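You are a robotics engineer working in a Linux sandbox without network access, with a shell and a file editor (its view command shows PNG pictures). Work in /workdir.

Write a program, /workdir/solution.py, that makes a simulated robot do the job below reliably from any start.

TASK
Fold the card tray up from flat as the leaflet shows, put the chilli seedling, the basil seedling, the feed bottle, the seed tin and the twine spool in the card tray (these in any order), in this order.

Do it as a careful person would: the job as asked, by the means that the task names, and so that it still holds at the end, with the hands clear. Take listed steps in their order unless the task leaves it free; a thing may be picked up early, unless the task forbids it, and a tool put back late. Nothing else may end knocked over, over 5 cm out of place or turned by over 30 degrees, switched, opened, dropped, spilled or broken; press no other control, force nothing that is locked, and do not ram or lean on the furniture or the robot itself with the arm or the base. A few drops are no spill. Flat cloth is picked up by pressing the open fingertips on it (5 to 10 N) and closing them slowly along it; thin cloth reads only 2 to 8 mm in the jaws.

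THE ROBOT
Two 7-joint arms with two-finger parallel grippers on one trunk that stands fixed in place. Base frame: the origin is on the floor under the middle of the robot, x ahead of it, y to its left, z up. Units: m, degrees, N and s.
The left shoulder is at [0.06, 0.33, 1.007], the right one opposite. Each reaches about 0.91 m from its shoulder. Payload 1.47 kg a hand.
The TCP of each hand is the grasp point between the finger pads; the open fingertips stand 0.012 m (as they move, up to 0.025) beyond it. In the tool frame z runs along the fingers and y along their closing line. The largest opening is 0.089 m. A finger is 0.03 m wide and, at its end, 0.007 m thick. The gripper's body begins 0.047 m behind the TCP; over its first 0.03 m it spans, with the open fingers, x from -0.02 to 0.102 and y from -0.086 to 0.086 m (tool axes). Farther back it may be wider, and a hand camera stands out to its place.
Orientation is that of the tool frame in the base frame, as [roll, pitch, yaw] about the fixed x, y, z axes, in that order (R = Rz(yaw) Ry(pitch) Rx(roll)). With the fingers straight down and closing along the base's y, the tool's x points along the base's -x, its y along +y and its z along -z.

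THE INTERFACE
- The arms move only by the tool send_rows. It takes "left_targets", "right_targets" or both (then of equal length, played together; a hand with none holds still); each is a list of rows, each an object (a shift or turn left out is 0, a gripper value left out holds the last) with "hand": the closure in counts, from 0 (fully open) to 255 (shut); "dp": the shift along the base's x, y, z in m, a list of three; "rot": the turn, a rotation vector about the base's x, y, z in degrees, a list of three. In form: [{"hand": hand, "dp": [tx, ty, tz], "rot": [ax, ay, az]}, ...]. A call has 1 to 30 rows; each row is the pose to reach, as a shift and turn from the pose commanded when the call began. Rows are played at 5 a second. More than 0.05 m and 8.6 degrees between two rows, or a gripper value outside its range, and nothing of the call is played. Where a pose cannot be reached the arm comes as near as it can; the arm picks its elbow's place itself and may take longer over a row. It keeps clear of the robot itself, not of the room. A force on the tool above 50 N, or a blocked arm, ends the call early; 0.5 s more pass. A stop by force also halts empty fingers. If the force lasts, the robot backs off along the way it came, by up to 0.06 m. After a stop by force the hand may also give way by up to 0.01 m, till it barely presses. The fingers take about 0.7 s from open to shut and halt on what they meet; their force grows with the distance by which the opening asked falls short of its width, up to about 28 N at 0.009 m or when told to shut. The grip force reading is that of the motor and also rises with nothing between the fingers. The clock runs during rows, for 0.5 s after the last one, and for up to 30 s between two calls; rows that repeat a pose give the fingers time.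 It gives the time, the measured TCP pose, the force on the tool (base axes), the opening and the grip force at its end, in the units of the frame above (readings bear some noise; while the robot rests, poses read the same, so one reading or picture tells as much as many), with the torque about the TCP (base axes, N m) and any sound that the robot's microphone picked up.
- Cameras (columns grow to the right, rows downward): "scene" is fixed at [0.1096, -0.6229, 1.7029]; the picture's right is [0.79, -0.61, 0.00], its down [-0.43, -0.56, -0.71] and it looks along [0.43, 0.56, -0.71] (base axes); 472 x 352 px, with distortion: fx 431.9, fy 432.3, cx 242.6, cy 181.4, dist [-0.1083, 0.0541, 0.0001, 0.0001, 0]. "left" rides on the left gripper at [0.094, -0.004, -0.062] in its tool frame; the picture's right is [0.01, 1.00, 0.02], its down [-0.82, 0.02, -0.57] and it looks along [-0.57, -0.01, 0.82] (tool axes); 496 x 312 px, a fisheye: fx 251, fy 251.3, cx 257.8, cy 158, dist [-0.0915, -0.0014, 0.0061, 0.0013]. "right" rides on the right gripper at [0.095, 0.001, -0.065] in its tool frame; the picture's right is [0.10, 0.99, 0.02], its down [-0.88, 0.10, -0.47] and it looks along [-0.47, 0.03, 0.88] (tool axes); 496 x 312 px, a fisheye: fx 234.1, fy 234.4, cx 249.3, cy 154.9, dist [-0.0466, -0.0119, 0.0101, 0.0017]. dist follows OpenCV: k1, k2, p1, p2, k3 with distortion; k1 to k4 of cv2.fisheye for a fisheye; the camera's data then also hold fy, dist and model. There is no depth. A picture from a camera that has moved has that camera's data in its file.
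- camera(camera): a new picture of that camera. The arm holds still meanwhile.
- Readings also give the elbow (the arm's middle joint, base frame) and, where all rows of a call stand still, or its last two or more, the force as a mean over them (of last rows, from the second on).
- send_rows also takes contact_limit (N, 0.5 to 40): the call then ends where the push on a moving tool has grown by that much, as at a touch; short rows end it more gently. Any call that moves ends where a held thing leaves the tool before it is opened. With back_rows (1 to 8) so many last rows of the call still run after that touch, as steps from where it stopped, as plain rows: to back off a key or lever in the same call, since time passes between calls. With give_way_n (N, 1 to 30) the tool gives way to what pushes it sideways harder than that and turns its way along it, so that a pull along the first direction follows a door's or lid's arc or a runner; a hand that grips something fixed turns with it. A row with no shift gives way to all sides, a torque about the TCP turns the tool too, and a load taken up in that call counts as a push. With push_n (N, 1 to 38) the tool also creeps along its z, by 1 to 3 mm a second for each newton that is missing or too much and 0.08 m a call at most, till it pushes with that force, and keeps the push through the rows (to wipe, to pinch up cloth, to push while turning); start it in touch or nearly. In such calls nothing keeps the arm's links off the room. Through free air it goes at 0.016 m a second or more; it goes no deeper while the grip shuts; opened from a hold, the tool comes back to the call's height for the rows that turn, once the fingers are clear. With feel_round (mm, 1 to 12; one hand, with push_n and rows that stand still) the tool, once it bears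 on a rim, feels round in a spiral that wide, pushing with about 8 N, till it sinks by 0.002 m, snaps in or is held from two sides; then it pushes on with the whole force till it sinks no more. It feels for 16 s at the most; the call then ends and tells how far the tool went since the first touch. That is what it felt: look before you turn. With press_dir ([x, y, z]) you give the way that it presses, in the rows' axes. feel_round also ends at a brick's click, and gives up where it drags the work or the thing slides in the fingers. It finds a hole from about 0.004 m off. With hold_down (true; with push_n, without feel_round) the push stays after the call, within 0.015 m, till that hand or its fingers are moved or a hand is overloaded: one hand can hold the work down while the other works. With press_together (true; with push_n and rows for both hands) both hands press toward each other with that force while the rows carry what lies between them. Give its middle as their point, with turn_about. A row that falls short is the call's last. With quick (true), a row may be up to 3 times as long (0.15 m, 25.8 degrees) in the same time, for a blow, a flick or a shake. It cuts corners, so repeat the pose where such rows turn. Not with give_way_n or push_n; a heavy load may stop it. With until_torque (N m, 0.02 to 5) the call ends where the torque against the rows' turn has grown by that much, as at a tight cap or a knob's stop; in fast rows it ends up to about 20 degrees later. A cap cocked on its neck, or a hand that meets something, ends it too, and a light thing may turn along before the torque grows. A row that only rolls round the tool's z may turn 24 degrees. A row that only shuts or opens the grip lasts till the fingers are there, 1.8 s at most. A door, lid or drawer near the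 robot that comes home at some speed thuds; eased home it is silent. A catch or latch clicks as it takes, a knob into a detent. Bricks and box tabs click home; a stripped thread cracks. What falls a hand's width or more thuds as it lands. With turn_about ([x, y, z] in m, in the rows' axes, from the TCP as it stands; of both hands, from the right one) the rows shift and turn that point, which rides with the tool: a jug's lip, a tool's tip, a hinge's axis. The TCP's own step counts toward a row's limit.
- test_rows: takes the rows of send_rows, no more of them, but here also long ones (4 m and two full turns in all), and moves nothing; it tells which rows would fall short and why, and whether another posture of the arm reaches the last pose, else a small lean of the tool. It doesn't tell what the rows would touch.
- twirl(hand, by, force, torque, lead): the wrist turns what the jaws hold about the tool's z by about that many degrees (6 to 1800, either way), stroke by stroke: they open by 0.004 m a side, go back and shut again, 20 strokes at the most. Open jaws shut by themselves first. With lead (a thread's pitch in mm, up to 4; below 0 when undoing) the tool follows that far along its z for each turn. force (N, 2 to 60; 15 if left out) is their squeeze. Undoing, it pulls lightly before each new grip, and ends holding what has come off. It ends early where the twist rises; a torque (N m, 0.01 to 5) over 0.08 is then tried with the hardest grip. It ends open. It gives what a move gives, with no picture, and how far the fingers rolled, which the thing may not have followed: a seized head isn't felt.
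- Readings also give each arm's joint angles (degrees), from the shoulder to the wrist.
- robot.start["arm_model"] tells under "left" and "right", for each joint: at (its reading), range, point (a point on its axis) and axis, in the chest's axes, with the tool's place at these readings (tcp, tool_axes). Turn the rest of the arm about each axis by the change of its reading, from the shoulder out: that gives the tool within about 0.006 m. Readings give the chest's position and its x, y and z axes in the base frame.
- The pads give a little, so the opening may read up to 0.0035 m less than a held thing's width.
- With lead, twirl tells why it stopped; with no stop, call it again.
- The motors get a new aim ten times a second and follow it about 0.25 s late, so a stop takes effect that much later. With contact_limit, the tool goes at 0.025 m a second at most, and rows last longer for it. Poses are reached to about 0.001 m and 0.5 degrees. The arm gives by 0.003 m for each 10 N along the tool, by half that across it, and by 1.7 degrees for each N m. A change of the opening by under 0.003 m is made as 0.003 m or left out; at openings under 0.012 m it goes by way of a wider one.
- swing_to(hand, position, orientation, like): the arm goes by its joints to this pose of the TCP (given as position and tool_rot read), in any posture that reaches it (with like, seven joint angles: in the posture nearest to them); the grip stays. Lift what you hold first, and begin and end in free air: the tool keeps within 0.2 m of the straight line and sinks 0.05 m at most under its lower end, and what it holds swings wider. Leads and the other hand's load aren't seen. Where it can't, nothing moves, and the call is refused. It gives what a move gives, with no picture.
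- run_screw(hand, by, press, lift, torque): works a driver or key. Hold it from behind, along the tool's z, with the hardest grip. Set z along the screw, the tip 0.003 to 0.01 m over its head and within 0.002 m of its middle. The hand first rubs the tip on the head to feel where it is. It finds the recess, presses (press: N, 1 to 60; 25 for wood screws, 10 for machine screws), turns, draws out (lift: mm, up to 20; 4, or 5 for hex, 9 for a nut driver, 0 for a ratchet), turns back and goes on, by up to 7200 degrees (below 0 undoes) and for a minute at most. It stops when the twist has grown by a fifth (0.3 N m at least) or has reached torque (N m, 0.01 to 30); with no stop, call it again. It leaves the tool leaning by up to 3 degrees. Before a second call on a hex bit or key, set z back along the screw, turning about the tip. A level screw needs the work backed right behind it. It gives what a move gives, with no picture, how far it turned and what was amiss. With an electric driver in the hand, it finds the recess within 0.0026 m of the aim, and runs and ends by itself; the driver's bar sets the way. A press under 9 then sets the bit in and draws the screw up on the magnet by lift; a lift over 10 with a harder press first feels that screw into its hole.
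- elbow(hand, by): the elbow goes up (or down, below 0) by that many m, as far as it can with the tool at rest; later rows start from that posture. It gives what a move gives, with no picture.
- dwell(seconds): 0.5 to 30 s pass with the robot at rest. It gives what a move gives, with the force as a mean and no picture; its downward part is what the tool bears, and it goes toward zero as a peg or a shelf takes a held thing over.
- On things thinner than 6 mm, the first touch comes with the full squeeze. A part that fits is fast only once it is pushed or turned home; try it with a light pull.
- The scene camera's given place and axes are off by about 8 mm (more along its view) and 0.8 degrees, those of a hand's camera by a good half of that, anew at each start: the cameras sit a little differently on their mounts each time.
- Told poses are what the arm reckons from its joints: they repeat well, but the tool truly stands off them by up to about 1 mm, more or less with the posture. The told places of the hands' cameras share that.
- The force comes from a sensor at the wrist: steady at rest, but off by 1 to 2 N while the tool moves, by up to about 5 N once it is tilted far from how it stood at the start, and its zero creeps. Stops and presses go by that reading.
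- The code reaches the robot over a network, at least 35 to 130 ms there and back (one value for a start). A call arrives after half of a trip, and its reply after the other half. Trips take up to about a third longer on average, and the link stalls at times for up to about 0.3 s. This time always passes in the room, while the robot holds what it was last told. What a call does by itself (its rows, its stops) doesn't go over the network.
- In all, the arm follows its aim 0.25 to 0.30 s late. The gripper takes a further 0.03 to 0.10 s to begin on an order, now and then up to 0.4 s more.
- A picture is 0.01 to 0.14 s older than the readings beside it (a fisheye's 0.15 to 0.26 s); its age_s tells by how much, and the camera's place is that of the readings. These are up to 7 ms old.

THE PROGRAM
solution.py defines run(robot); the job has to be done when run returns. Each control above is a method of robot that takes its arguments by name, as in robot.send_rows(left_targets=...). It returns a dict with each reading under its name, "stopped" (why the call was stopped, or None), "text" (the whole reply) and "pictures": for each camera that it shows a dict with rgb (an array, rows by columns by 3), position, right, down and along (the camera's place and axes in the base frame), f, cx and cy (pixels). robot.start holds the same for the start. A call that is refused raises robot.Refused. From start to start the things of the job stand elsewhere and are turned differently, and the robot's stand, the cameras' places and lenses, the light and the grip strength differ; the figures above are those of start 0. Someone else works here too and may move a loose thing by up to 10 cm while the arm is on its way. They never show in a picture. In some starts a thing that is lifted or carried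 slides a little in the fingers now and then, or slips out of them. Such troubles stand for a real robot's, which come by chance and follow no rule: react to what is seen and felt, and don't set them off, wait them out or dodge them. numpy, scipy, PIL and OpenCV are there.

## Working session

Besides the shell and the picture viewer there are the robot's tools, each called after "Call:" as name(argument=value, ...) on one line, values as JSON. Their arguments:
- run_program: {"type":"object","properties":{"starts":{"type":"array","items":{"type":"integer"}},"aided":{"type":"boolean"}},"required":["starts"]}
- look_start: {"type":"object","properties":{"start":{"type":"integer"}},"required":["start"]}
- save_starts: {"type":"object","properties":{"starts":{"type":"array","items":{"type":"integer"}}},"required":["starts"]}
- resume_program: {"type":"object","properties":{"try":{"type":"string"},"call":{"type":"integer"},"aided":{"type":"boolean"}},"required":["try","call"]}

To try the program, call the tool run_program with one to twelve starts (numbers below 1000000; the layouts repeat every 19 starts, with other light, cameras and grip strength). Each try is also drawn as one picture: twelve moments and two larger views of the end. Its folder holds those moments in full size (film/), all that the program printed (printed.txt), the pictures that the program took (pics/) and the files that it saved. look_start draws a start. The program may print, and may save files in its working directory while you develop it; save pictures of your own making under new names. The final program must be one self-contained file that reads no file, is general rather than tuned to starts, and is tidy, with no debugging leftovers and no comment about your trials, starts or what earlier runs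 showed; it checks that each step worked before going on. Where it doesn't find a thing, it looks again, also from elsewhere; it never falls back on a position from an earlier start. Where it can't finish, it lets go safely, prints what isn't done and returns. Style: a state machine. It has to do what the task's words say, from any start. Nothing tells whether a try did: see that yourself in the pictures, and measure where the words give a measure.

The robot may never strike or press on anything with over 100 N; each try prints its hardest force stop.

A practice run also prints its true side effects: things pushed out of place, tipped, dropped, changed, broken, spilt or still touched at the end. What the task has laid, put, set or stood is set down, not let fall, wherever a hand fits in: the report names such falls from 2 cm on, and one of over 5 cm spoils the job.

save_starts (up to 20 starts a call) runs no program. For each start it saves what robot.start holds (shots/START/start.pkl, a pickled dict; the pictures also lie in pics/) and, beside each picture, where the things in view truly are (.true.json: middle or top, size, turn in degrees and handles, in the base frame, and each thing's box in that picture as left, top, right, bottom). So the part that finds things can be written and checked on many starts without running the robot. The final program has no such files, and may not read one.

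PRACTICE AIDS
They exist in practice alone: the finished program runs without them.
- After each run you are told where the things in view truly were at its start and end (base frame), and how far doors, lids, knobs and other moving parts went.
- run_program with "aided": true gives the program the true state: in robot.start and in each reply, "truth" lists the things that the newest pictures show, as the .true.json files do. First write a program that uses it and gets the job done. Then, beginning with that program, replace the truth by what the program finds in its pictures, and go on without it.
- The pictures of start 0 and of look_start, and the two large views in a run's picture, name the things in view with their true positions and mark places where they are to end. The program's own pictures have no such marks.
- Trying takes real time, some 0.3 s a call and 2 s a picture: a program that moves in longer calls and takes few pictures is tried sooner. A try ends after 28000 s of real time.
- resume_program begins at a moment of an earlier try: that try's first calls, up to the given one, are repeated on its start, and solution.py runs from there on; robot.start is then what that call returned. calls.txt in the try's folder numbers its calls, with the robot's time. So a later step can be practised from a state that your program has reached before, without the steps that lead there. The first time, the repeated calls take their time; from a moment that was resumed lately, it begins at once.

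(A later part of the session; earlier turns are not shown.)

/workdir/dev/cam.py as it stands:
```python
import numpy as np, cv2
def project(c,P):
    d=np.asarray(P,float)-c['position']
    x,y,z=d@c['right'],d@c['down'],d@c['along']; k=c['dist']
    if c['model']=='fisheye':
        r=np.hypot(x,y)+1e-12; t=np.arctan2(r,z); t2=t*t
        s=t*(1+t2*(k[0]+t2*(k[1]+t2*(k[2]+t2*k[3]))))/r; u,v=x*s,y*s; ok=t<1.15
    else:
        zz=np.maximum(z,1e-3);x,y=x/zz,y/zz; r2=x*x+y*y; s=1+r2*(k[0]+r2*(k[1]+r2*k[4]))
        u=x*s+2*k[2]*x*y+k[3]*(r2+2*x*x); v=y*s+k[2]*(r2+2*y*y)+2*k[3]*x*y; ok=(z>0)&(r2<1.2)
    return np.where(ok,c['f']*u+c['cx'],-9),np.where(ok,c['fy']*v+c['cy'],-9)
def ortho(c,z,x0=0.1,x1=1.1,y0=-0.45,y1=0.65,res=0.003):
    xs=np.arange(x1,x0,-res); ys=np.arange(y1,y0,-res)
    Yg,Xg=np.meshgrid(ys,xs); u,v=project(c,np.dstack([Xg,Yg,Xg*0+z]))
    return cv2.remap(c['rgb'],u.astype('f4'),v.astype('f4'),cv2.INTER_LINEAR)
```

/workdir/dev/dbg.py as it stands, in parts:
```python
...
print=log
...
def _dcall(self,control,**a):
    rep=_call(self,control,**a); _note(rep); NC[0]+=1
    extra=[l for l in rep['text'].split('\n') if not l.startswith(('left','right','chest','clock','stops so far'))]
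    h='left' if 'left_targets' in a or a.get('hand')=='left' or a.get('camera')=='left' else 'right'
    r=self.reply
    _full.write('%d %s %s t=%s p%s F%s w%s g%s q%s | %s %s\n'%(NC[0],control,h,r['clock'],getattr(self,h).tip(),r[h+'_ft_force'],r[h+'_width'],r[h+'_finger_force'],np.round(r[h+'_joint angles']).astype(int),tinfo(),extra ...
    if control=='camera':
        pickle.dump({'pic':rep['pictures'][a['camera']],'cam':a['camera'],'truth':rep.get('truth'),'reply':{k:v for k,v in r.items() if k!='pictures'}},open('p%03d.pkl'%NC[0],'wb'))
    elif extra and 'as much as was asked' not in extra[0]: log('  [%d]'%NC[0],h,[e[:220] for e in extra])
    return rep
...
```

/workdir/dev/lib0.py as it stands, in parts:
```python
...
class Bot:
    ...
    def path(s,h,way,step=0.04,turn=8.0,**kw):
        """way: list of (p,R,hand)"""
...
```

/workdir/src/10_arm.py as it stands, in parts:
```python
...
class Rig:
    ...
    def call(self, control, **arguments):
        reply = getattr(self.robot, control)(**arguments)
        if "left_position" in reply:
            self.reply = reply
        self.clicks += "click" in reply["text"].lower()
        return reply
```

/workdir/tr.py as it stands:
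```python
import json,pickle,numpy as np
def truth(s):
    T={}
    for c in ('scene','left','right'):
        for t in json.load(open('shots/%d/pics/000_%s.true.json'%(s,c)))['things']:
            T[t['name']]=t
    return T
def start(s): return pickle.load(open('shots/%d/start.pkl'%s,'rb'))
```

```bash
cd /workdir && cat runs/027_start0/log.txt runs/027_start6/log.txt
```

```text
[5] hold l [0.6739 0.212  0.743 ] F [ 0.  -0.2 11.9] w 0.0892 |  [0.674, 0.212, 0.742] -115.0 t0
[6] drag 1 l [0.6399 0.2188 0.7424] F [ 3.9 -0.6  9.9] w 0.0905 |  [0.642, 0.219, 0.742] -110.0 t0
[7] drag 2 l [0.6041 0.2257 0.7415] F [ 5.  -0.3 11.5] w 0.0913 |  [0.608, 0.226, 0.742] -105.0 t0
[8] drag 3 l [0.5684 0.2326 0.7406] F [ 4.8 -0.5 11.8] w 0.0913 |  [0.574, 0.232, 0.742] -100.0 t0
[9] drag 4 l [0.5326 0.24   0.7406] F [ 4.  -0.7 12.4] w 0.0913 |  [0.54, 0.238, 0.742] -94.0 t0
[10] circle 0 l [0.5266 0.239  0.739 ] F [-4.8 -2.1 11.7] w 0.0913 |  [0.535, 0.237, 0.742] -102.0 t0
[11] circle 1 l [0.5262 0.2385 0.7377] F [-5.  -2.2 12.1] w 0.0913 |  [0.536, 0.236, 0.742] -110.0 t0
[12] pure l [0.5291 0.2411 0.7343] F [ 0.4  2.2 10.4] w 0.0915 |  [0.536, 0.236, 0.742] -110.0 t0
  [14] left ['stopped in row 3 (left hand): the held thing left the tool; the commanded pose is now the measured one']
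[14] free l [0.529  0.2407 0.7999] F [-0.1  0.2 -0.8] w 0.0889 |  [0.536, 0.236, 0.742] -110.0 t0
[5] hold l [0.5105 0.192  0.7417] F [ 0.7  0.2 11.7] w 0.0892 |  [0.51, 0.192, 0.739] -52.0 t0
[6] drag 1 l [0.514  0.2011 0.7414] F [-1.8 -3.2 10.6] w 0.09 |  [0.511, 0.195, 0.739] -53.0 t0
[7] drag 2 l [0.5199 0.2138 0.741 ] F [-0.9 -2.9  9.8] w 0.09 |  [0.512, 0.201, 0.739] -54.0 t0
[8] drag 3 l [0.5256 0.2248 0.7411] F [-0.6 -3.9 11.9] w 0.0905 |  [0.513, 0.208, 0.739] -55.0 t0
[9] drag 4 l [0.5303 0.237  0.7412] F [-0.2 -3.9 11.4] w 0.0905 |  [0.512, 0.217, 0.739] -56.0 t0
  [10] left ['stopped in row 7 (left hand): the held thing left the tool; the commanded pose is now the measured one']
[10] circle 0 l [0.5442 0.2292 0.7424] F [-1.6 -0.3  2.4] w 0.0888 |  [0.522, 0.21, 0.739] -54.0 t0
[11] circle 1 l [0.5273 0.2384 0.7405] F [-3.8 -2.5 10.8] w 0.0912 |  [0.515, 0.212, 0.739] -44.0 t0
[12] pure l [0.5295 0.2395 0.7369] F [ 0.9 -0.9  8.6] w 0.0912 |  [0.515, 0.212, 0.739] -44.0 t0
  [14] left ['stopped in row 3 (left hand): the held thing left the tool; the commanded pose is now the measured one']
[14] free l [0.5286 0.2392 0.8029] F [ 0.2  0.  -0.5] w 0.0888 |  [0.515, 0.212, 0.739] -44.0 t0
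```

```bash
cd /workdir && tail -n 30 dev/e6.py dev/e7.py dev/e8.py; ls runs/02[0-6]*/log.txt; cat runs/020_start8/log.txt | cut -c1-170 | head -70
```

```text
==> dev/e6.py <==
def run(robot):
  try:
    g=devrig(robot); t=TT(0.056,0.7336); l,r=g.left,g.right
    l.swing(t.at(-0.1,0.1,0.2),upright(90)); r.swing(t.at(0,-0.2,0.2),upright(-90))
    g.call('camera',camera='left')
    for s in (-1,1):
        hold(r,t,-s*0.025,-0.04,35,brace=6*s*t.x)
        lift_edge(l,t,t.at(s*t.W/2,-0.01,0),s*t.x,upright(t.yaw+90),t.h,80,15)
        overfold(l,t,s,0.06,150,6)
        away(l,t)
    g.call('camera',camera='left')
  except Exception: log(traceback.format_exc())

==> dev/e7.py <==
def trial(l,t,s,N,pad,w=0.05,lean=7):
    out=s*t.x; t.update()
    R=upright(t.yaw+90)
    if pad:
        R=leaning(R,out,lean); off=-out*w/2*cosd(lean)+Z*w/2*sind(lean)
    else: w=0; off=out*FINGER_END
    e=t.at(s*(t.W/2+t.h+0.007),-0.01,0)+off
    rise(l,t,0.03); l.follow([(e+0.03*Z,R,w),(e+0.005*Z,None,None)]); l.touch_down(0.02); st(l,f'N={N} pad={pad} touch {t.loc(l.tip()-off)}')
    p=l.aimed_tip()
    l.follow([(None,None,None)]*2+[(p-out*0.010,None,None)],step=0.002,push_n=3,press_dir=[0,0,-1]); st(l,f' in {t.loc(l.tip()-off)}')
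    l.follow([(l.aimed_tip()+l.give(-3*Z-N*out),None,None)]+[(None,None,None)]*5,push_n=N,press_dir=(-out).tolist()); t.update(); st(l,f' load {t.loc(l.tip()-off)}')
    for a0,a1 in ((0,4),(4,8),(8,12),(12,16),(16,22),(22,30),(30,45)):
        p=l.aimed_tip(); D=lambda a:t.h*(out*cosd(a)+Z*sind(a))
        l.follow([(p+D(a)-D(a0),None,None) for a in np.arange(a0+2,a1+.1,2)],push_n=N,press_dir=(-out).tolist()); st(l,f' {a1} {t.loc(l.tip()-off)}')
        if l.force()@out<1.5: return False
    l.shift(0.04*Z,step=0.01); st(l,'rel')
    return True
def run(robot):
  try:
    g=devrig(robot,8); t=None; l,r=g.left,g.right
    g.call('camera',camera='left'); t=TT(0.056,0.7336)
    for N in (4,6,9):
        if trial(l,t,-1,N,True): break
  except Exception: log(traceback.format_exc())

==> dev/e8.py <==
def run(robot):
  try:
    g=devrig(robot,170); l,r=g.left,g.right; arm=r; e=-1
    g.call('camera',camera='right'); t=TT(0.056,0.733); R0=upright(t.yaw); out=e*t.y
    arm.follow([(t.at(0,e*(t.L/2-0.005),0.09),R0,0),(t.at(0,e*(t.L/2-0.005),0.066),R0,0)]); arm.touch_down(0.02); st(arm,'top')
    for f in (4,8,12,16,20,25,30):
        arm.go(arm.tip()+arm.give(-f*Z),step=0.003); st(arm,f)
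    arm.relax(); rise(arm,t,0.13); st(arm,' free'); log(g.clicks);arm.rig.call('camera',camera=arm.hand)
  except Exception: log(traceback.format_exc())
runs/020_start8/log.txt
runs/021_start8/log.txt
runs/022_start8/log.txt
runs/023_start8/log.txt
runs/024_start8/log.txt
runs/025_start8/log.txt
runs/026_start8/log.txt
[117] loose r [0.4882 0.088  0.7499] F [0.5 2.7 1.9] w 0.0139 | bw=83 fw=83 lfe=91 rbe=90 rfe=90 riw=121 row=90 rwt=53 [0.47, 0.188, 0.735] -80.0 t0
[118] up r [0.4858 0.0883 0.7674] F [-0.2  3.  -1.1] w 0.0139 | bw=83 fw=83 lfe=91 rbe=90 rfe=90 riw=119 row=90 rwt=48 [0.47, 0.187, 0.735] -80.0 t0
[120] shut r [0.4871 0.0863 0.7675] F [-1.6 -1.7  0.3] w 0.0092 | bw=84 fw=84 lfe=91 rbe=90 rfe=90 riw=121 row=90 rwt=58 [0.471, 0.187, 0.735] -80.0 t0
[121] down 22.6 r [0.4871 0.0863 0.7675] F [-2.7 -3.8  2.6] w 0.0092 | bw=84 fw=84 lfe=91 rbe=90 rfe=90 riw=121 row=90 rwt=58 [0.471, 0.187, 0.735] -80.0 t0
[122] down 22.4 r [0.4872 0.0864 0.7675] F [-4.9 -6.1  7.7] w 0.0092 | bw=84 fw=84 lfe=91 rbe=90 rfe=90 riw=121 row=90 rwt=59 [0.471, 0.187, 0.735] -80.0 t0
[123] down 22.6 r [0.4873 0.0864 0.7675] F [-7.  -8.3 12.9] w 0.0092 | bw=84 fw=84 lfe=91 rbe=90 rfe=90 riw=120 row=90 rwt=59 [0.471, 0.187, 0.735] -80.0 t0
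[124] down 22.7 r [0.4876 0.0864 0.7673] F [ -8.7 -10.2  17.7] w 0.0092 | bw=84 fw=84 lfe=91 rbe=90 rfe=90 riw=120 row=90 rwt=59 [0.471, 0.187, 0.735] -80.0 t0
[125] down 22.8 r [0.4881 0.0867 0.7674] F [-10.4 -12.2  22.6] w 0.0092 | bw=84 fw=84 lfe=91 rbe=90 rfe=90 riw=120 row=90 rwt=60 [0.472, 0.188, 0.735] -80.0 t0
[126] down 23.0 r [0.489  0.087  0.7665] F [-10.  -12.   24.9] w 0.0092 | bw=84 fw=84 lfe=91 rbe=90 rfe=90 riw=119 row=90 rwt=60 [0.472, 0.188, 0.735] -80.0 t0
[127] down 23.0 r [0.4898 0.0868 0.7642] F [ -8.9 -12.1  25.9] w 0.0092 | bw=84 fw=84 lfe=91 rbe=90 rfe=90 riw=119 row=90 rwt=60 [0.472, 0.188, 0.735] -80.0 t0
[128] down 23.3 r [0.4908 0.0871 0.7619] F [ -8.1 -12.   26.3] w 0.0092 | bw=84 fw=84 lfe=91 rbe=90 rfe=90 riw=119 row=90 rwt=60 [0.472, 0.188, 0.735] -80.0 t0
[129] down 22.8 r [0.4916 0.0875 0.7595] F [ -7.2 -11.7  26.4] w 0.0092 | bw=84 fw=84 lfe=91 rbe=90 rfe=90 riw=119 row=90 rwt=61 [0.472, 0.188, 0.735] -80.0 t0
[130] down 23.0 r [0.4922 0.0875 0.7572] F [ -6.6 -10.9  27. ] w 0.0092 | bw=84 fw=84 lfe=91 rbe=90 rfe=90 riw=119 row=90 rwt=61 [0.472, 0.188, 0.735] -80.0 t0
[131] down 23.5 r [0.4932 0.0876 0.7552] F [ -5.2 -10.7  27.4] w 0.0092 | bw=84 fw=84 lfe=91 rbe=90 rfe=90 riw=119 row=90 rwt=61 [0.472, 0.188, 0.735] -80.0 t0
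[132] down 22.8 r [0.4939 0.0876 0.7524] F [ -4.2 -10.7  27.6] w 0.0092 | bw=84 fw=84 lfe=91 rbe=90 rfe=90 riw=118 row=90 rwt=61 [0.472, 0.188, 0.735] -80.0 t0
[135]  open r [0.493  0.0884 0.755 ] F [0.8 1.6 1.3] w 0.0304 | bw=84 fw=84 lfe=91 rbe=90 rfe=90 riw=111 row=89 rwt=51 [0.472, 0.188, 0.735] -80.0 t0
[136]  free r [0.492  0.0889 0.864 ] F [0.1 0.  0.1] w 0.03 | bw=82 fw=84 lbe=13 lfe=91 rbe=88 rfe=88 riw=72 row=89 rwt=34 [0.472, 0.188, 0.735] -80.0 t0
```

```bash
cd /workdir && for r in 014 015 016 017; do echo == $r; cut -c1-150 runs/${r}_start8/log.txt | head -32; done 2>&1 | head -90; cut -c1-170 runs/025_start8/log.txt runs/026_start8/log.txt
```

```text
== 014
[7]   pre r [0.5294 0.1645 0.7392] F [ 3.2  3.5 17.8] w 0.0 |  [0.505, 0.205, 0.735] -90.0 t0
[8] hold r [0.5294 0.1645 0.739 ] F [-5.  -5.2 35.6] w 0.0 |  [0.505, 0.205, 0.735] -90.0 t0
[12]   load l [0.3711 0.195  0.7333] F [-7.6  0.3  0.7] w 0.0 |  [0.505, 0.205, 0.735] -90.0 t0
[13]   load l [0.375  0.1956 0.7338] F [-12.2   2.9  -0.3] w 0.0 |  [0.508, 0.205, 0.735] -90.0 t0
[14]   load l [0.378  0.1952 0.7344] F [-12.3   3.1  -0.1] w 0.0 |  [0.512, 0.204, 0.735] -90.0 t0
[15]   load l [0.3792 0.1955 0.7338] F [-14.2   3.5   0.8] w 0.0 |  [0.513, 0.204, 0.735] -90.0 t0
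[16]   load l [0.3923 0.1927 0.7391] F [ 0.   0.  -0.1] w 0.0 |  [0.513, 0.204, 0.735] -90.0 t0
Traceback (most recent call last):
  File "solution.py", line 343, in run
    lift_edge(l,t,t.at(s*t.W/2,-0.01,0),s*t.x,upright(t.yaw+90),t.h,80,17)
    ~~~~~~~~~^^^^^^^^^^^^^^^^^^^^^^^^^^^^^^^^^^^^^^^^^^^^^^^^^^^^^^^^^^^^^
  File "solution.py", line 281, in lift_edge
    if N-arm.force()@out>5: raise Trouble('no load')
                            ^^^^^^^^^^^^^^^^^^^^^^^^
<run_path>.Trouble: no load

== 015
[12] N=4 pad=True touch [-0.1348 -0.0093  0.001 ] l [0.395  0.1957 0.7377] F [ 0.   0.  -0.2] w 0.0495 |  [0.505, 0.205, 0.735] -90.0 t0
[13]  in [-0.1274 -0.0095  0.0004] l [0.4024 0.1955 0.7371] F [-5.  -1.3  2.7] w 0.0508 |  [0.505, 0.205, 0.735] -90.0 t0
[14]  load [-0.1275 -0.0095  0.0004] l [0.4023 0.1955 0.737 ] F [-4.2 -1.2  2.5] w 0.0505 |  [0.505, 0.205, 0.735] -90.0 t0
[15]  4 [-0.1274 -0.0091  0.0031] l [0.4025 0.1959 0.7397] F [-3.6 -1.  -1.2] w 0.0505 | fw=2 [0.505, 0.205, 0.735] -90.0 t0
[16]  8 [-0.1243 -0.0094  0.009 ] l [0.4055 0.1956 0.7457] F [-0.3 -0.1  0. ] w 0.0495 |  [0.505, 0.205, 0.735] -90.0 t0
[19] N=6 pad=True touch [-0.1361 -0.01    0.0006] l [0.3937 0.195  0.7373] F [ 0.2 -0.1  0. ] w 0.0495 |  [0.505, 0.205, 0.735] -90.0 t0
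[20]  in [-0.1273 -0.0102  0.0003] l [0.4025 0.1948 0.7369] F [-4.8 -0.3  4.8] w 0.0508 |  [0.505, 0.205, 0.735] -90.0 t0
[21]  load [-0.1271 -0.0102  0.0002] l [0.4027 0.1948 0.7368] F [-6.  -0.6  3.8] w 0.0508 |  [0.505, 0.205, 0.735] -90.0 t0
[22]  4 [-0.127  -0.0102  0.0018] l [0.4028 0.1948 0.7384] F [-5.7 -1.2 -0.9] w 0.0508 | fw=2 [0.505, 0.205, 0.735] -90.0 t0
[23]  8 [-0.1266 -0.0099  0.0053] l [0.4032 0.1951 0.7419] F [-4.8 -0.9 -1.7] w 0.0505 | fw=6 [0.505, 0.205, 0.735] -90.0 t0
[24]  12 [-0.1208 -0.0099  0.0122] l [0.4091 0.1951 0.7489] F [-0.2  0.6  0.1] w 0.0495 |  [0.505, 0.205, 0.735] -90.0 t0
[27] N=9 pad=True touch [-0.1367 -0.0106  0.0005] l [0.3931 0.1944 0.7372] F [ 0.1  0.2 -0.1] w 0.0495 |  [0.505, 0.205, 0.735] -90.0 t0
[28]  in [-0.1273 -0.0103  0.0006] l [0.4025 0.1947 0.7372] F [-2.4 -0.1  3.3] w 0.0505 |  [0.506, 0.205, 0.735] -90.0 t0
[29]  load [-0.1273 -0.0103  0.0002] l [0.4035 0.1947 0.7368] F [-9.3 -0.5  4.5] w 0.0515 |  [0.506, 0.205, 0.735] -90.0 t0
[30]  4 [-0.1272 -0.0099  0.0014] l [0.4037 0.1951 0.7381] F [-7.9 -0.5  0. ] w 0.0512 |  [0.506, 0.206, 0.735] -90.0 t0
[31]  8 [-0.1264 -0.0098  0.0051] l [0.4044 0.1952 0.7418] F [-8.9  0.7 -1.3] w 0.0512 | fw=5 [0.506, 0.206, 0.735] -90.0 t0
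[32]  12 [-0.126  -0.0095  0.0083] l [0.4048 0.1955 0.745 ] F [-8.3  0.5 -2.1] w 0.0512 | fw=9 [0.506, 0.206, 0.735] -90.0 t0
[33]  16 [-0.1172 -0.0102  0.0172] l [0.4137 0.1948 0.7539] F [ 1.4 -0.2  0.9] w 0.0495 |  [0.507, 0.206, 0.735] -90.0 t0
== 016
[7]    pre r [0.5308 0.1669 0.7389] F [ 1.5 -2.3 30.4] w 0.0 |  [0.506, 0.206, 0.735] -90.0 t0
  [8] right ['stops so far: 1', 'stopped in row 2 (right hand): the arm was blocked; the commanded pose is now the measured one']
[8]    pre r [0.5301 0.1666 0.7399] F [ 0.1 -0.2  1.1] w 0.0 |  [0.505, 0.206, 0.735] -90.0 t0
  [9] right ['stops so far: 1']
[9]    pre r [0.5309 0.167  0.7394] F [ 2.1 -2.1 32.1] w 0.0 |  [0.506, 0.206, 0.735] -90.0 t0
  [10] right ['stops so far: 1']
[10]    pre r [0.5309 0.167  0.7393] F [ 4.4 -1.8 35.5] w 0.0 |  [0.506, 0.206, 0.735] -90.0 t0
  [11] right ['stops so far: 1']
[11] hold r [0.5308 0.167  0.7393] F [ 4.4 -1.7 35.6] w 0.0 |  [0.506, 0.206, 0.735] -90.0 t0
  [12] left ['stops so far: 1']
  [13] left ['stops so far: 1']
  [14] left ['stops so far: 1', "stopped in row 6 (left hand): the force on the tool changed by as much as was asked; the commanded pose now lies on t
  [15] left ['stops so far: 1']
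[15]   in l [0.3717 0.1961 0.7334] F [-9.4 -0.7  7.1] w 0.0 |  [0.506, 0.206, 0.735] -90.0 t0
  [16] left ['stops so far: 1']
[16]   load [ 0.1042  1.1996 -0.3989] l [0.3725 0.196  0.7334] F [-15.1   1.3   7.3] w 0.0 |  [0.506, 0.206, 0.735] -90.0 t0
  [17] left ['stops so far: 1']
[17]   lift 10 l [0.3732 0.1966 0.7403] F [-12.3   0.6  -1.2] w 0.0 | fw=7 [0.506, 0.206, 0.735] -90.0 t0
  [18] left ['stops so far: 1']
[18]   lift 20 l [0.3754 0.1971 0.7493] F [-13.6   0.   -1.7] w 0.0 | fw=16 [0.506, 0.206, 0.735] -90.0 t0
  [19] left ['stops so far: 1']
[19]   lift 30 l [0.3795 0.197  0.7583] F [-14.3   0.5   1.3] w 0.0 | fw=27 [0.507, 0.206, 0.735] -90.0 t0
  [20] left ['stops so far: 1']
[20]   lift 45 l [0.393  0.195  0.7739] F [-0.1 -0.2 -0.4] w 0.0 | fw=12 [0.507, 0.206, 0.735] -90.0 t0
Traceback (most recent call last):
  File "solution.py", line 349, in run
    lift_edge(l,t,t.at(s*t.W/2,-0.01,0),s*t.x,upright(t.yaw+90),t.h,80,15)
    ~~~~~~~~~^^^^^^^^^^^^^^^^^^^^^^^^^^^^^^^^^^^^^^^^^^^^^^^^^^^^^^^^^^^^^
  File "solution.py", line 294, in lift_edge
    if a1<=45 and arm.force()@out<1.5: raise Trouble('slip')
                                       ^^^^^^^^^^^^^^^^^^^^^
<run_path>.Trouble: slip
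== 017
[7]    pre r [0.5311 0.1665 0.7389] F [ 0.3 -4.5 35.7] w 0.0 |  [0.506, 0.206, 0.735] -90.0 t0
  [8] right ['stopped in row 4 (right hand): the arm was blocked; the commanded pose is now the measured one']
[8]    pre r [0.5309 0.1662 0.7401] F [-0.3 -0.5  1.3] w 0.0 |  [0.506, 0.206, 0.735] -90.0 t0
[9]    pre r [0.5318 0.1667 0.7393] F [ 0.7 -3.4 35. ] w 0.0 |  [0.506, 0.207, 0.735] -89.0 t0
[10] hold r [0.5318 0.1667 0.7393] F [ 0.6 -3.3 35.1] w 0.0 |  [0.506, 0.207, 0.735] -89.0 t0
[14]   in l [0.3722 0.195  0.7333] F [-8.1 -0.8  6.4] w 0.0 |  [0.506, 0.207, 0.735] -89.0 t0
[15]   load [ 0.0807  1.3013 -0.2989] l [0.3729 0.195  0.7334] F [-14.7   1.7   7.6] w 0.0 |  [0.506, 0.207, 0.735] -89.0 t0
[16]   lift 20 l [0.3771 0.1961 0.7492] F [-11.4   1.9  -2.3] w 0.0 | fw=16 [0.508, 0.207, 0.735] -90.0 t0
[17]   lift 40 l [0.3876 0.1964 0.7671] F [-16.7   2.    6.4] w 0.0 | fw=37 [0.509, 0.207, 0.735] -90.0 t0
[18]   lift 60 l [0.4087 0.1961 0.7841] F [-8.   3.5  7.4] w 0.0 | fw=66 [0.509, 0.207, 0.735] -90.0 t0
[19]   lift 80 l [0.4304 0.1963 0.7894] F [-4.   2.2  7.3] w 0.0 | fw=89 [0.509, 0.207, 0.735] -90.0 t0
[20] released l [0.4206 0.1951 0.8273] F [ 0.1  0.1 -0.4] w 0.0 | fw=43 [0.509, 0.207, 0.735] -90.0 t0
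[23] over 150 l [0.4635 0.2671 0.7599] F [-9.6  1.1  8.4] w 0.0 | fw=143 lfe=-15 rfe=-15 [0.509, 0.207, 0.735] -90.0 t0
[24]   held l [0.4645 0.2671 0.7591] F [-7.9  0.7  6.8] w 0.0 | fw=144 lfe=-22 rfe=-22 [0.509, 0.207, 0.735] -90.0 t0
[25]   free l [0.3968 0.2669 0.7731] F [-0.1  0.2 -0.2] w 0.0 | fw=84 lfe=-9 rfe=-9 [0.509, 0.207, 0.735] -90.0 t0
[30]    pre r [0.4842 0.1668 0.7389] F [-7.2 -2.7 34.4] w 0.0 | fw=84 lfe=-9 rfe=-9 [0.495, 0.2, 0.735] -91.0 t0
[31]    pre r [0.4843 0.1667 0.7389] F [-7.  -1.5 35. ] w 0.0 | fw=84 lfe=-9 rfe=-9 [0.495, 0.2, 0.735] -91.0 t0
[32] hold r [0.4843 0.1667 0.7389] F [-6.9 -1.6 35. ] w 0.0 | fw=84 lfe=-9 rfe=-9 [0.496, 0.2, 0.735] -91.0 t0
[36]   in l [0.6303 0.1878 0.7334] F [ 4.6 -0.3  3.6] w 0.0 | fw=84 lfe=-9 rfe=-9 [0.496, 0.2, 0.735] -91.0 t0
[37]   load [-0.1195 -1.3985  0.4012] l [0.6289 0.1878 0.7335] F [14.2  0.9  4. ] w 0.0 | fw=84 lfe=-9 rfe=-9 [0.496, 0.2, 0.735] -91.0 t0
[158] low r [0.4954 0.1126 0.7499] F [-0.1  0.3  2.8] w 0.0409 | bw=91 fw=86 lbe=90 lfe=70 rbe=90 rfe=90 riw=44 row=89 rwt=98 [0.496, 0.2, 0.735] -91.0 t0
[159] 0.034 1.9 r [0.4953 0.1096 0.7487] F [1.6 1.1 0.2] w 0.0343 | bw=91 fw=86 lbe=90 lfe=70 rbe=90 rfe=90 riw=50 row=89 rwt=98 [0.496, 0.2, 0.735] -91.0 t0
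[160] 0.03 3.0 r [0.4951 0.1073 0.7487] F [1.2 0.2 0.3] w 0.03 | bw=91 fw=86 lbe=90 lfe=70 rbe=90 rfe=90 riw=55 row=89 rwt=98 [0.496, 0.2, 0.735] -91.0 t0
[161] 0.026 3.3 r [0.4952 0.1054 0.7486] F [-1.1 -0.5  0.2] w 0.0261 | bw=91 fw=86 lbe=90 lfe=70 rbe=90 rfe=90 riw=60 row=89 rwt=98 [0.496, 0.2, 0.735] -91.0 t0
[162] 0.022 7.8 r [0.4951 0.1042 0.7489] F [-0.9  2.3  0.3] w 0.0241 | bw=91 fw=86 lbe=90 lfe=70 rbe=90 rfe=90 riw=62 row=89 rwt=98 [0.496, 0.2, 0.735] -91.0 t0
[163] 0.018 13.9 r [0.495  0.1037 0.7489] F [0.  4.8 0.2] w 0.0228 | bw=91 fw=86 lbe=90 lfe=70 rbe=90 rfe=90 riw=70 row=89 rwt=92 [0.496, 0.2, 0.735] -91.0 t0
[164] 0.014 13.2 r [0.495  0.1015 0.7496] F [-1.1  3.3  0.2] w 0.0185 | bw=91 fw=86 lbe=90 lfe=70 rbe=90 rfe=90 riw=88 row=89 rwt=80 [0.496, 0.2, 0.735] -91.0 t0
[165] 0.01 9.0 r [0.495  0.0988 0.7504] F [-1.7  2.3  1.8] w 0.0129 | bw=91 fw=86 lbe=90 lfe=70 rbe=90 rfe=90 riw=105 row=90 rwt=70 [0.496, 0.2, 0.735] -91.0 t0
[166] 0.006 14.3 r [0.4949 0.0976 0.7503] F [-2.6  1.1  2. ] w 0.0106 | bw=91 fw=86 lbe=90 lfe=70 rbe=90 rfe=90 riw=109 row=90 rwt=69 [0.496, 0.2, 0.735] -91.0 t0
[167] 0 25.1 r [0.495  0.0972 0.7503] F [-3.4 -0.3  3. ] w 0.0092 | bw=91 fw=86 lbe=90 lfe=70 rbe=90 rfe=90 riw=109 row=90 rwt=71 [0.496, 0.2, 0.735] -91.0 t0
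[169]  open r [0.4948 0.0968 0.7487] F [0.3 0.1 0.5] w 0.0304 | bw=91 fw=86 lbe=90 lfe=70 rbe=90 rfe=90 riw=102 row=90 rwt=77 [0.496, 0.2, 0.735] -91.0 t0
[170]  free r [0.4951 0.097  0.8638] F [0.4 0.1 0.3] w 0.0304 | bw=91 fw=86 lbe=90 lfe=70 rbe=90 rfe=90 riw=101 row=90 rwt=78 [0.496, 0.2, 0.735] -91.0 t0
0
  [173] right ['heard: click, click', "stopped in row 6 (right hand): the force on the tool changed by as much as was asked; the commanded pose now lies on the row's line
[173] top r [0.4951 0.0986 0.7926] F [ 0.4 -0.2  0.6] w 0.0 | bw=91 fw=88 lbe=90 lfe=70 rbe=90 riw=98 row=90 rwt=81 [0.496, 0.2, 0.735] -91.0 t0
[174] 4 r [0.495  0.099  0.7924] F [0.4 0.7 3.8] w 0.0 | bw=91 fw=88 lbe=90 lfe=70 rbe=90 riw=98 row=90 rwt=81 [0.496, 0.2, 0.735] -91.0 t0
[175] 8 r [0.4951 0.0992 0.7922] F [ 0.  -0.7  8. ] w 0.0 | bw=91 fw=88 lbe=90 lfe=70 rbe=90 riw=98 row=90 rwt=81 [0.496, 0.2, 0.735] -91.0 t0
[176] 12 r [0.4947 0.0998 0.792 ] F [ 0.4 -0.5 11.5] w 0.0 | bw=91 fw=88 lbe=90 lfe=70 rbe=90 riw=98 row=90 rwt=81 [0.496, 0.2, 0.735] -91.0 t0
[177] 16 r [0.4948 0.1001 0.7917] F [ 0.8 -0.7 14.8] w 0.0 | bw=91 fw=88 lbe=90 lfe=70 rbe=90 riw=95 row=90 rwt=84 [0.496, 0.2, 0.735] -91.0 t0
[178] 20 r [0.495  0.1002 0.7913] F [ 0.2 -0.7 17.8] w 0.0 | bw=91 fw=88 lbe=90 lfe=70 rbe=90 riw=92 row=90 rwt=88 [0.496, 0.2, 0.735] -91.0 t0
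[179] 25 r [0.4949 0.1003 0.7909] F [ 0.3 -0.8 22.4] w 0.0 | bw=91 fw=88 lbe=90 lfe=70 rbe=90 riw=89 row=90 rwt=90 [0.496, 0.2, 0.735] -91.0 t0
[180] 30 r [0.4951 0.1004 0.7907] F [-0.3 -1.8 27.8] w 0.0 | bw=91 fw=88 lbe=90 lfe=70 rbe=90 riw=86 row=90 rwt=94 [0.496, 0.2, 0.735] -91.0 t0
[183]  free r [0.4944 0.1013 0.8624] F [ 0.3 -0.1  0.1] w 0.0 | bw=91 fw=88 lbe=90 lfe=70 rbe=90 riw=86 row=90 rwt=93 [0.496, 0.2, 0.735] -91.0 t0
1
```

View /workdir/runs/027_start0/film.png

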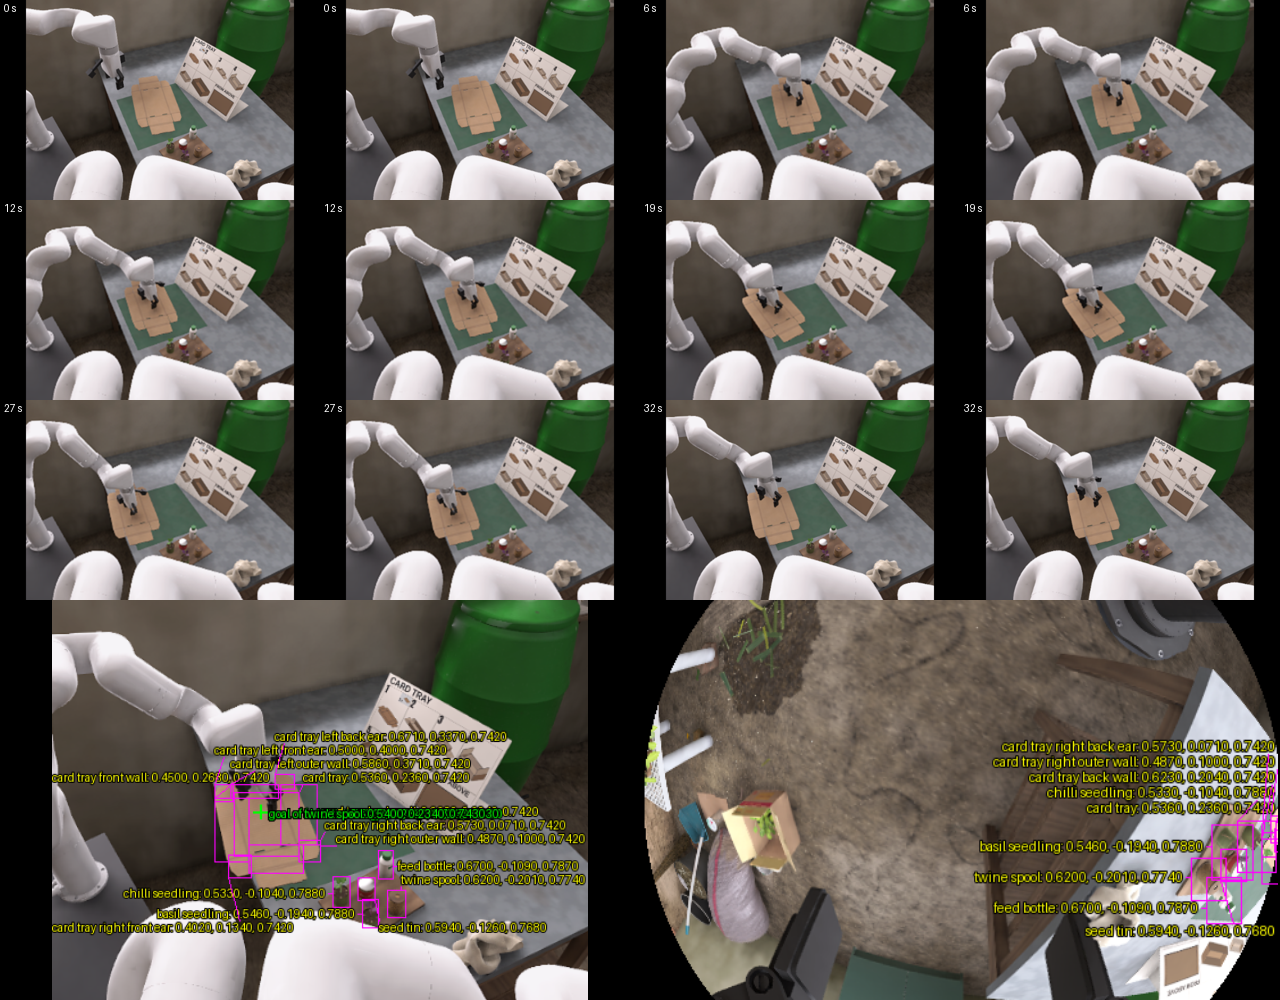

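```bash
cd /workdir && cat > dev/o1.py <<'E'
import sys; sys.path[:0]=['/workdir','/workdir/dev']
import tr, numpy as np, cv2
from cam import *
ims=[]
for s in range(19):
    S=tr.start(s); T=tr.truth(s); c=S['pictures']['left']
    print(s,S['left_position'],S['right_position'],c['model'],round(c['f']),S['pictures']['right']['model'],round(S['pictures']['right']['f']),c['rgb'].shape)
    im=ortho(c,0.74,0.1,1.0,-0.3,0.6,0.003); cv2.putText(im,str(s),(5,20),0,0.7,(255,255,0),2); ims.append(im)
ims.append(ims[0]*0)
cv2.imwrite('v/o.png',np.vstack([np.hstack(ims[i:i+5]) for i in range(0,20,5)])[...,::-1])
print(c.keys())
E
python3 dev/o1.py
```

```text
0 [0.4342, 0.1596, 1.0474] [0.4551, -0.6619, 0.9799] fisheye 251 fisheye 234 (312, 496, 3)
1 [0.4271, 0.1786, 1.0339] [0.4341, -0.1607, 1.0295] fisheye 256 fisheye 255 (312, 496, 3)
2 [0.4236, 0.186, 1.0755] [0.44, -0.143, 1.022] fisheye 234 fisheye 242 (312, 496, 3)
3 [0.4261, 0.1803, 1.0649] [0.3789, -0.0992, 1.0888] fisheye 261 fisheye 258 (312, 496, 3)
4 [0.447, 0.2922, 1.0124] [0.4468, -0.121, 0.9888] fisheye 243 fisheye 228 (312, 496, 3)
5 [0.4355, 0.1571, 1.0167] [0.4525, -0.2138, 0.9916] fisheye 249 fisheye 235 (312, 496, 3)
6 [0.4267, 0.2446, 1.0433] [0.4392, -0.1466, 1.0123] fisheye 236 fisheye 266 (312, 496, 3)
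7 [0.4683, 0.2567, 1.0156] [0.4305, -0.1711, 1.0016] fisheye 244 fisheye 239 (312, 496, 3)
8 [0.4128, 0.2091, 1.0766] [0.4354, -0.1576, 1.0611] fisheye 254 fisheye 245 (312, 496, 3)
9 [0.436, 0.155, 1.0195] [0.3657, -0.1388, 1.0812] fisheye 260 fisheye 268 (312, 496, 3)
10 [0.4467, 0.1196, 1.0413] [0.4317, -0.167, 1.0263] fisheye 238 fisheye 258 (312, 496, 3)
11 [0.4669, 0.2599, 0.97] [0.4179, -0.1994, 1.0317] fisheye 237 fisheye 246 (312, 496, 3)
12 [0.419, 0.1962, 1.0782] [0.5512, -0.1713, 0.9788] fisheye 239 fisheye 247 (312, 496, 3)
13 [0.4266, 0.2467, 1.0706] [0.446, -0.1252, 1.0602] fisheye 256 fisheye 242 (312, 496, 3)
14 [0.4402, 0.3075, 1.0067] [0.4411, -0.1396, 1.0615] fisheye 253 fisheye 244 (312, 496, 3)
15 [0.429, 0.1733, 1.0202] [0.4107, -0.2139, 1.0579] fisheye 243 fisheye 265 (312, 496, 3)
16 [0.4332, 0.1625, 1.041] [0.3757, -0.1108, 1.0708] fisheye 240 fisheye 252 (312, 496, 3)
17 [0.4197, 0.1945, 1.0266] [0.4632, -0.1981, 1.029] fisheye 253 fisheye 257 (312, 496, 3)
18 [0.4661, 0.2603, 0.9993] [0.4807, -0.1978, 0.9717] fisheye 241 fisheye 261 (312, 496, 3)
dict_keys(['position', 'right', 'down', 'along', 'f', 'cx', 'cy', 'fy', 'dist', 'model', 'age_s', 'rgb'])
```

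View /workdir/v/o.png

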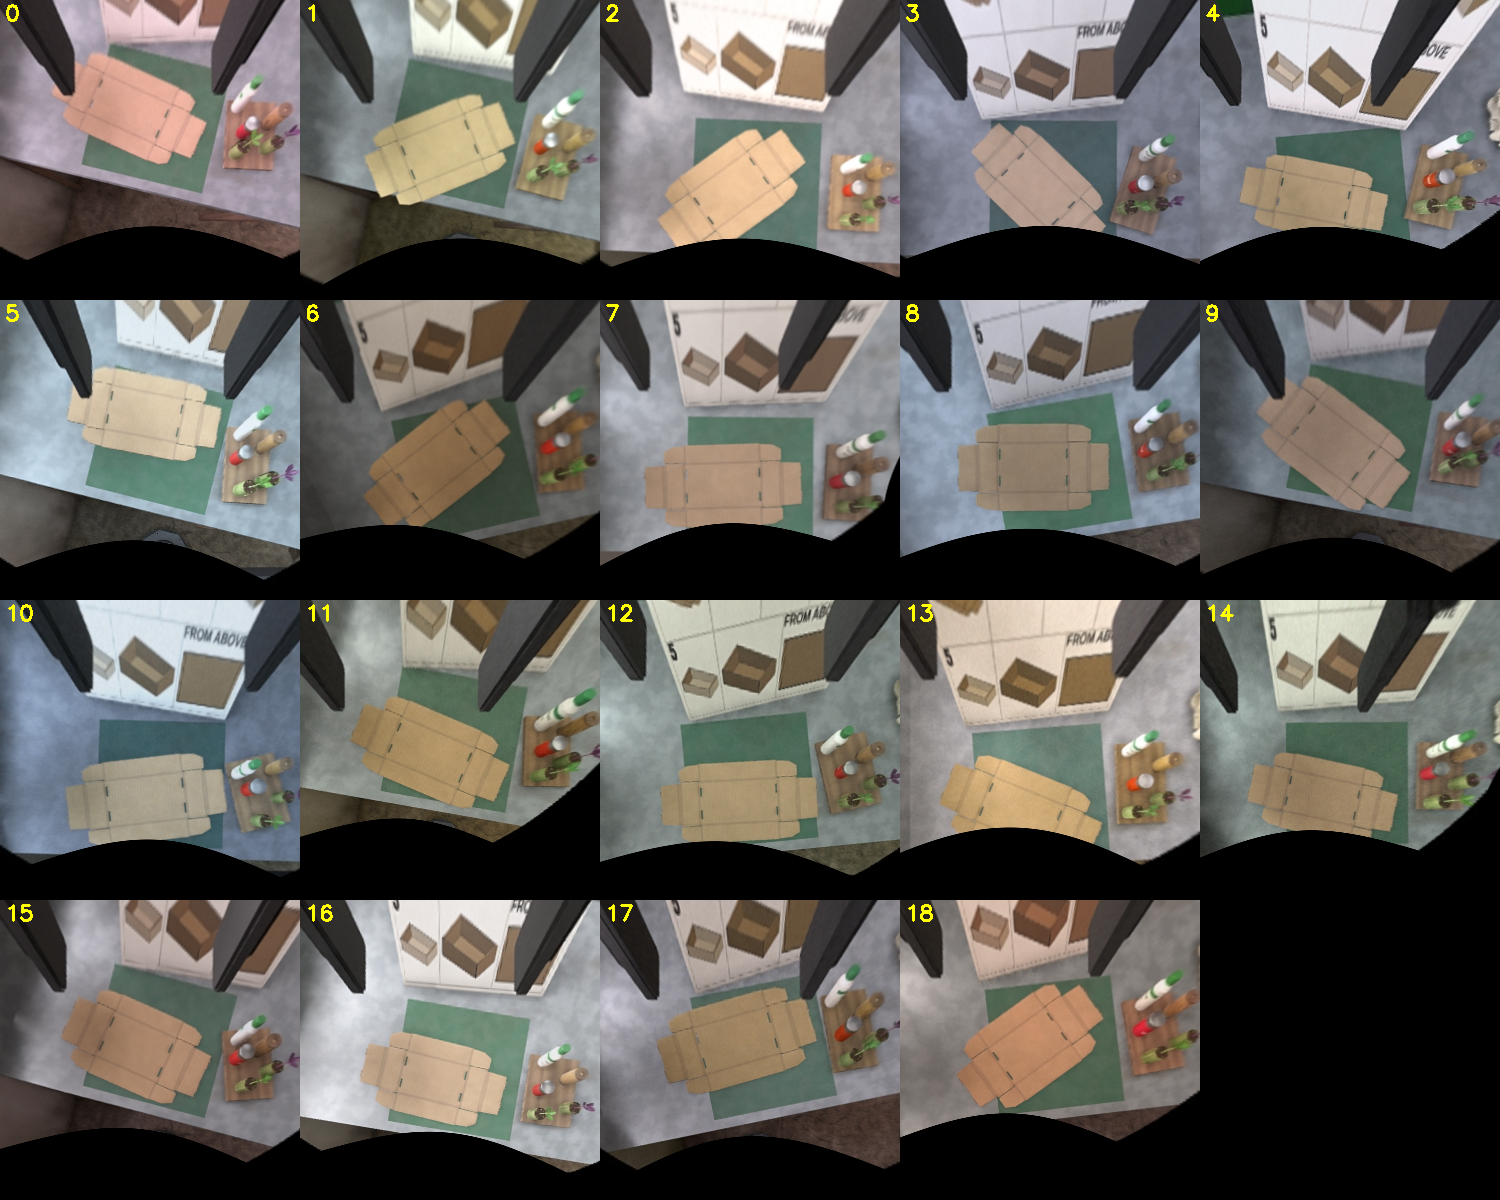

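```bash
cd /workdir && cat > dev/o2.py <<'E'
import sys; sys.path[:0]=['/workdir','/workdir/dev']
import tr, numpy as np, cv2
from cam import *
ims=[]
for s in (4,5,7,10,12,18):
    S=tr.start(s); T=tr.truth(s); c=S['pictures']['right']
    P=np.mean([T[n]['centre'] for n in ('chilli seedling','basil seedling','feed bottle','seed tin','twine spool')],0)
    u,v=project(c,P); im=cv2.getRectSubPix(c['rgb'],(140,190),(float(u),float(v)))
    ims.append(cv2.resize(im,None,fx=3,fy=3,interpolation=cv2.INTER_CUBIC))
cv2.imwrite('v/o.png',np.vstack([np.hstack(ims[i:i+3]) for i in range(0,6,3)])[...,::-1])
E
python3 dev/o2.py
```

```text
(no output)
```

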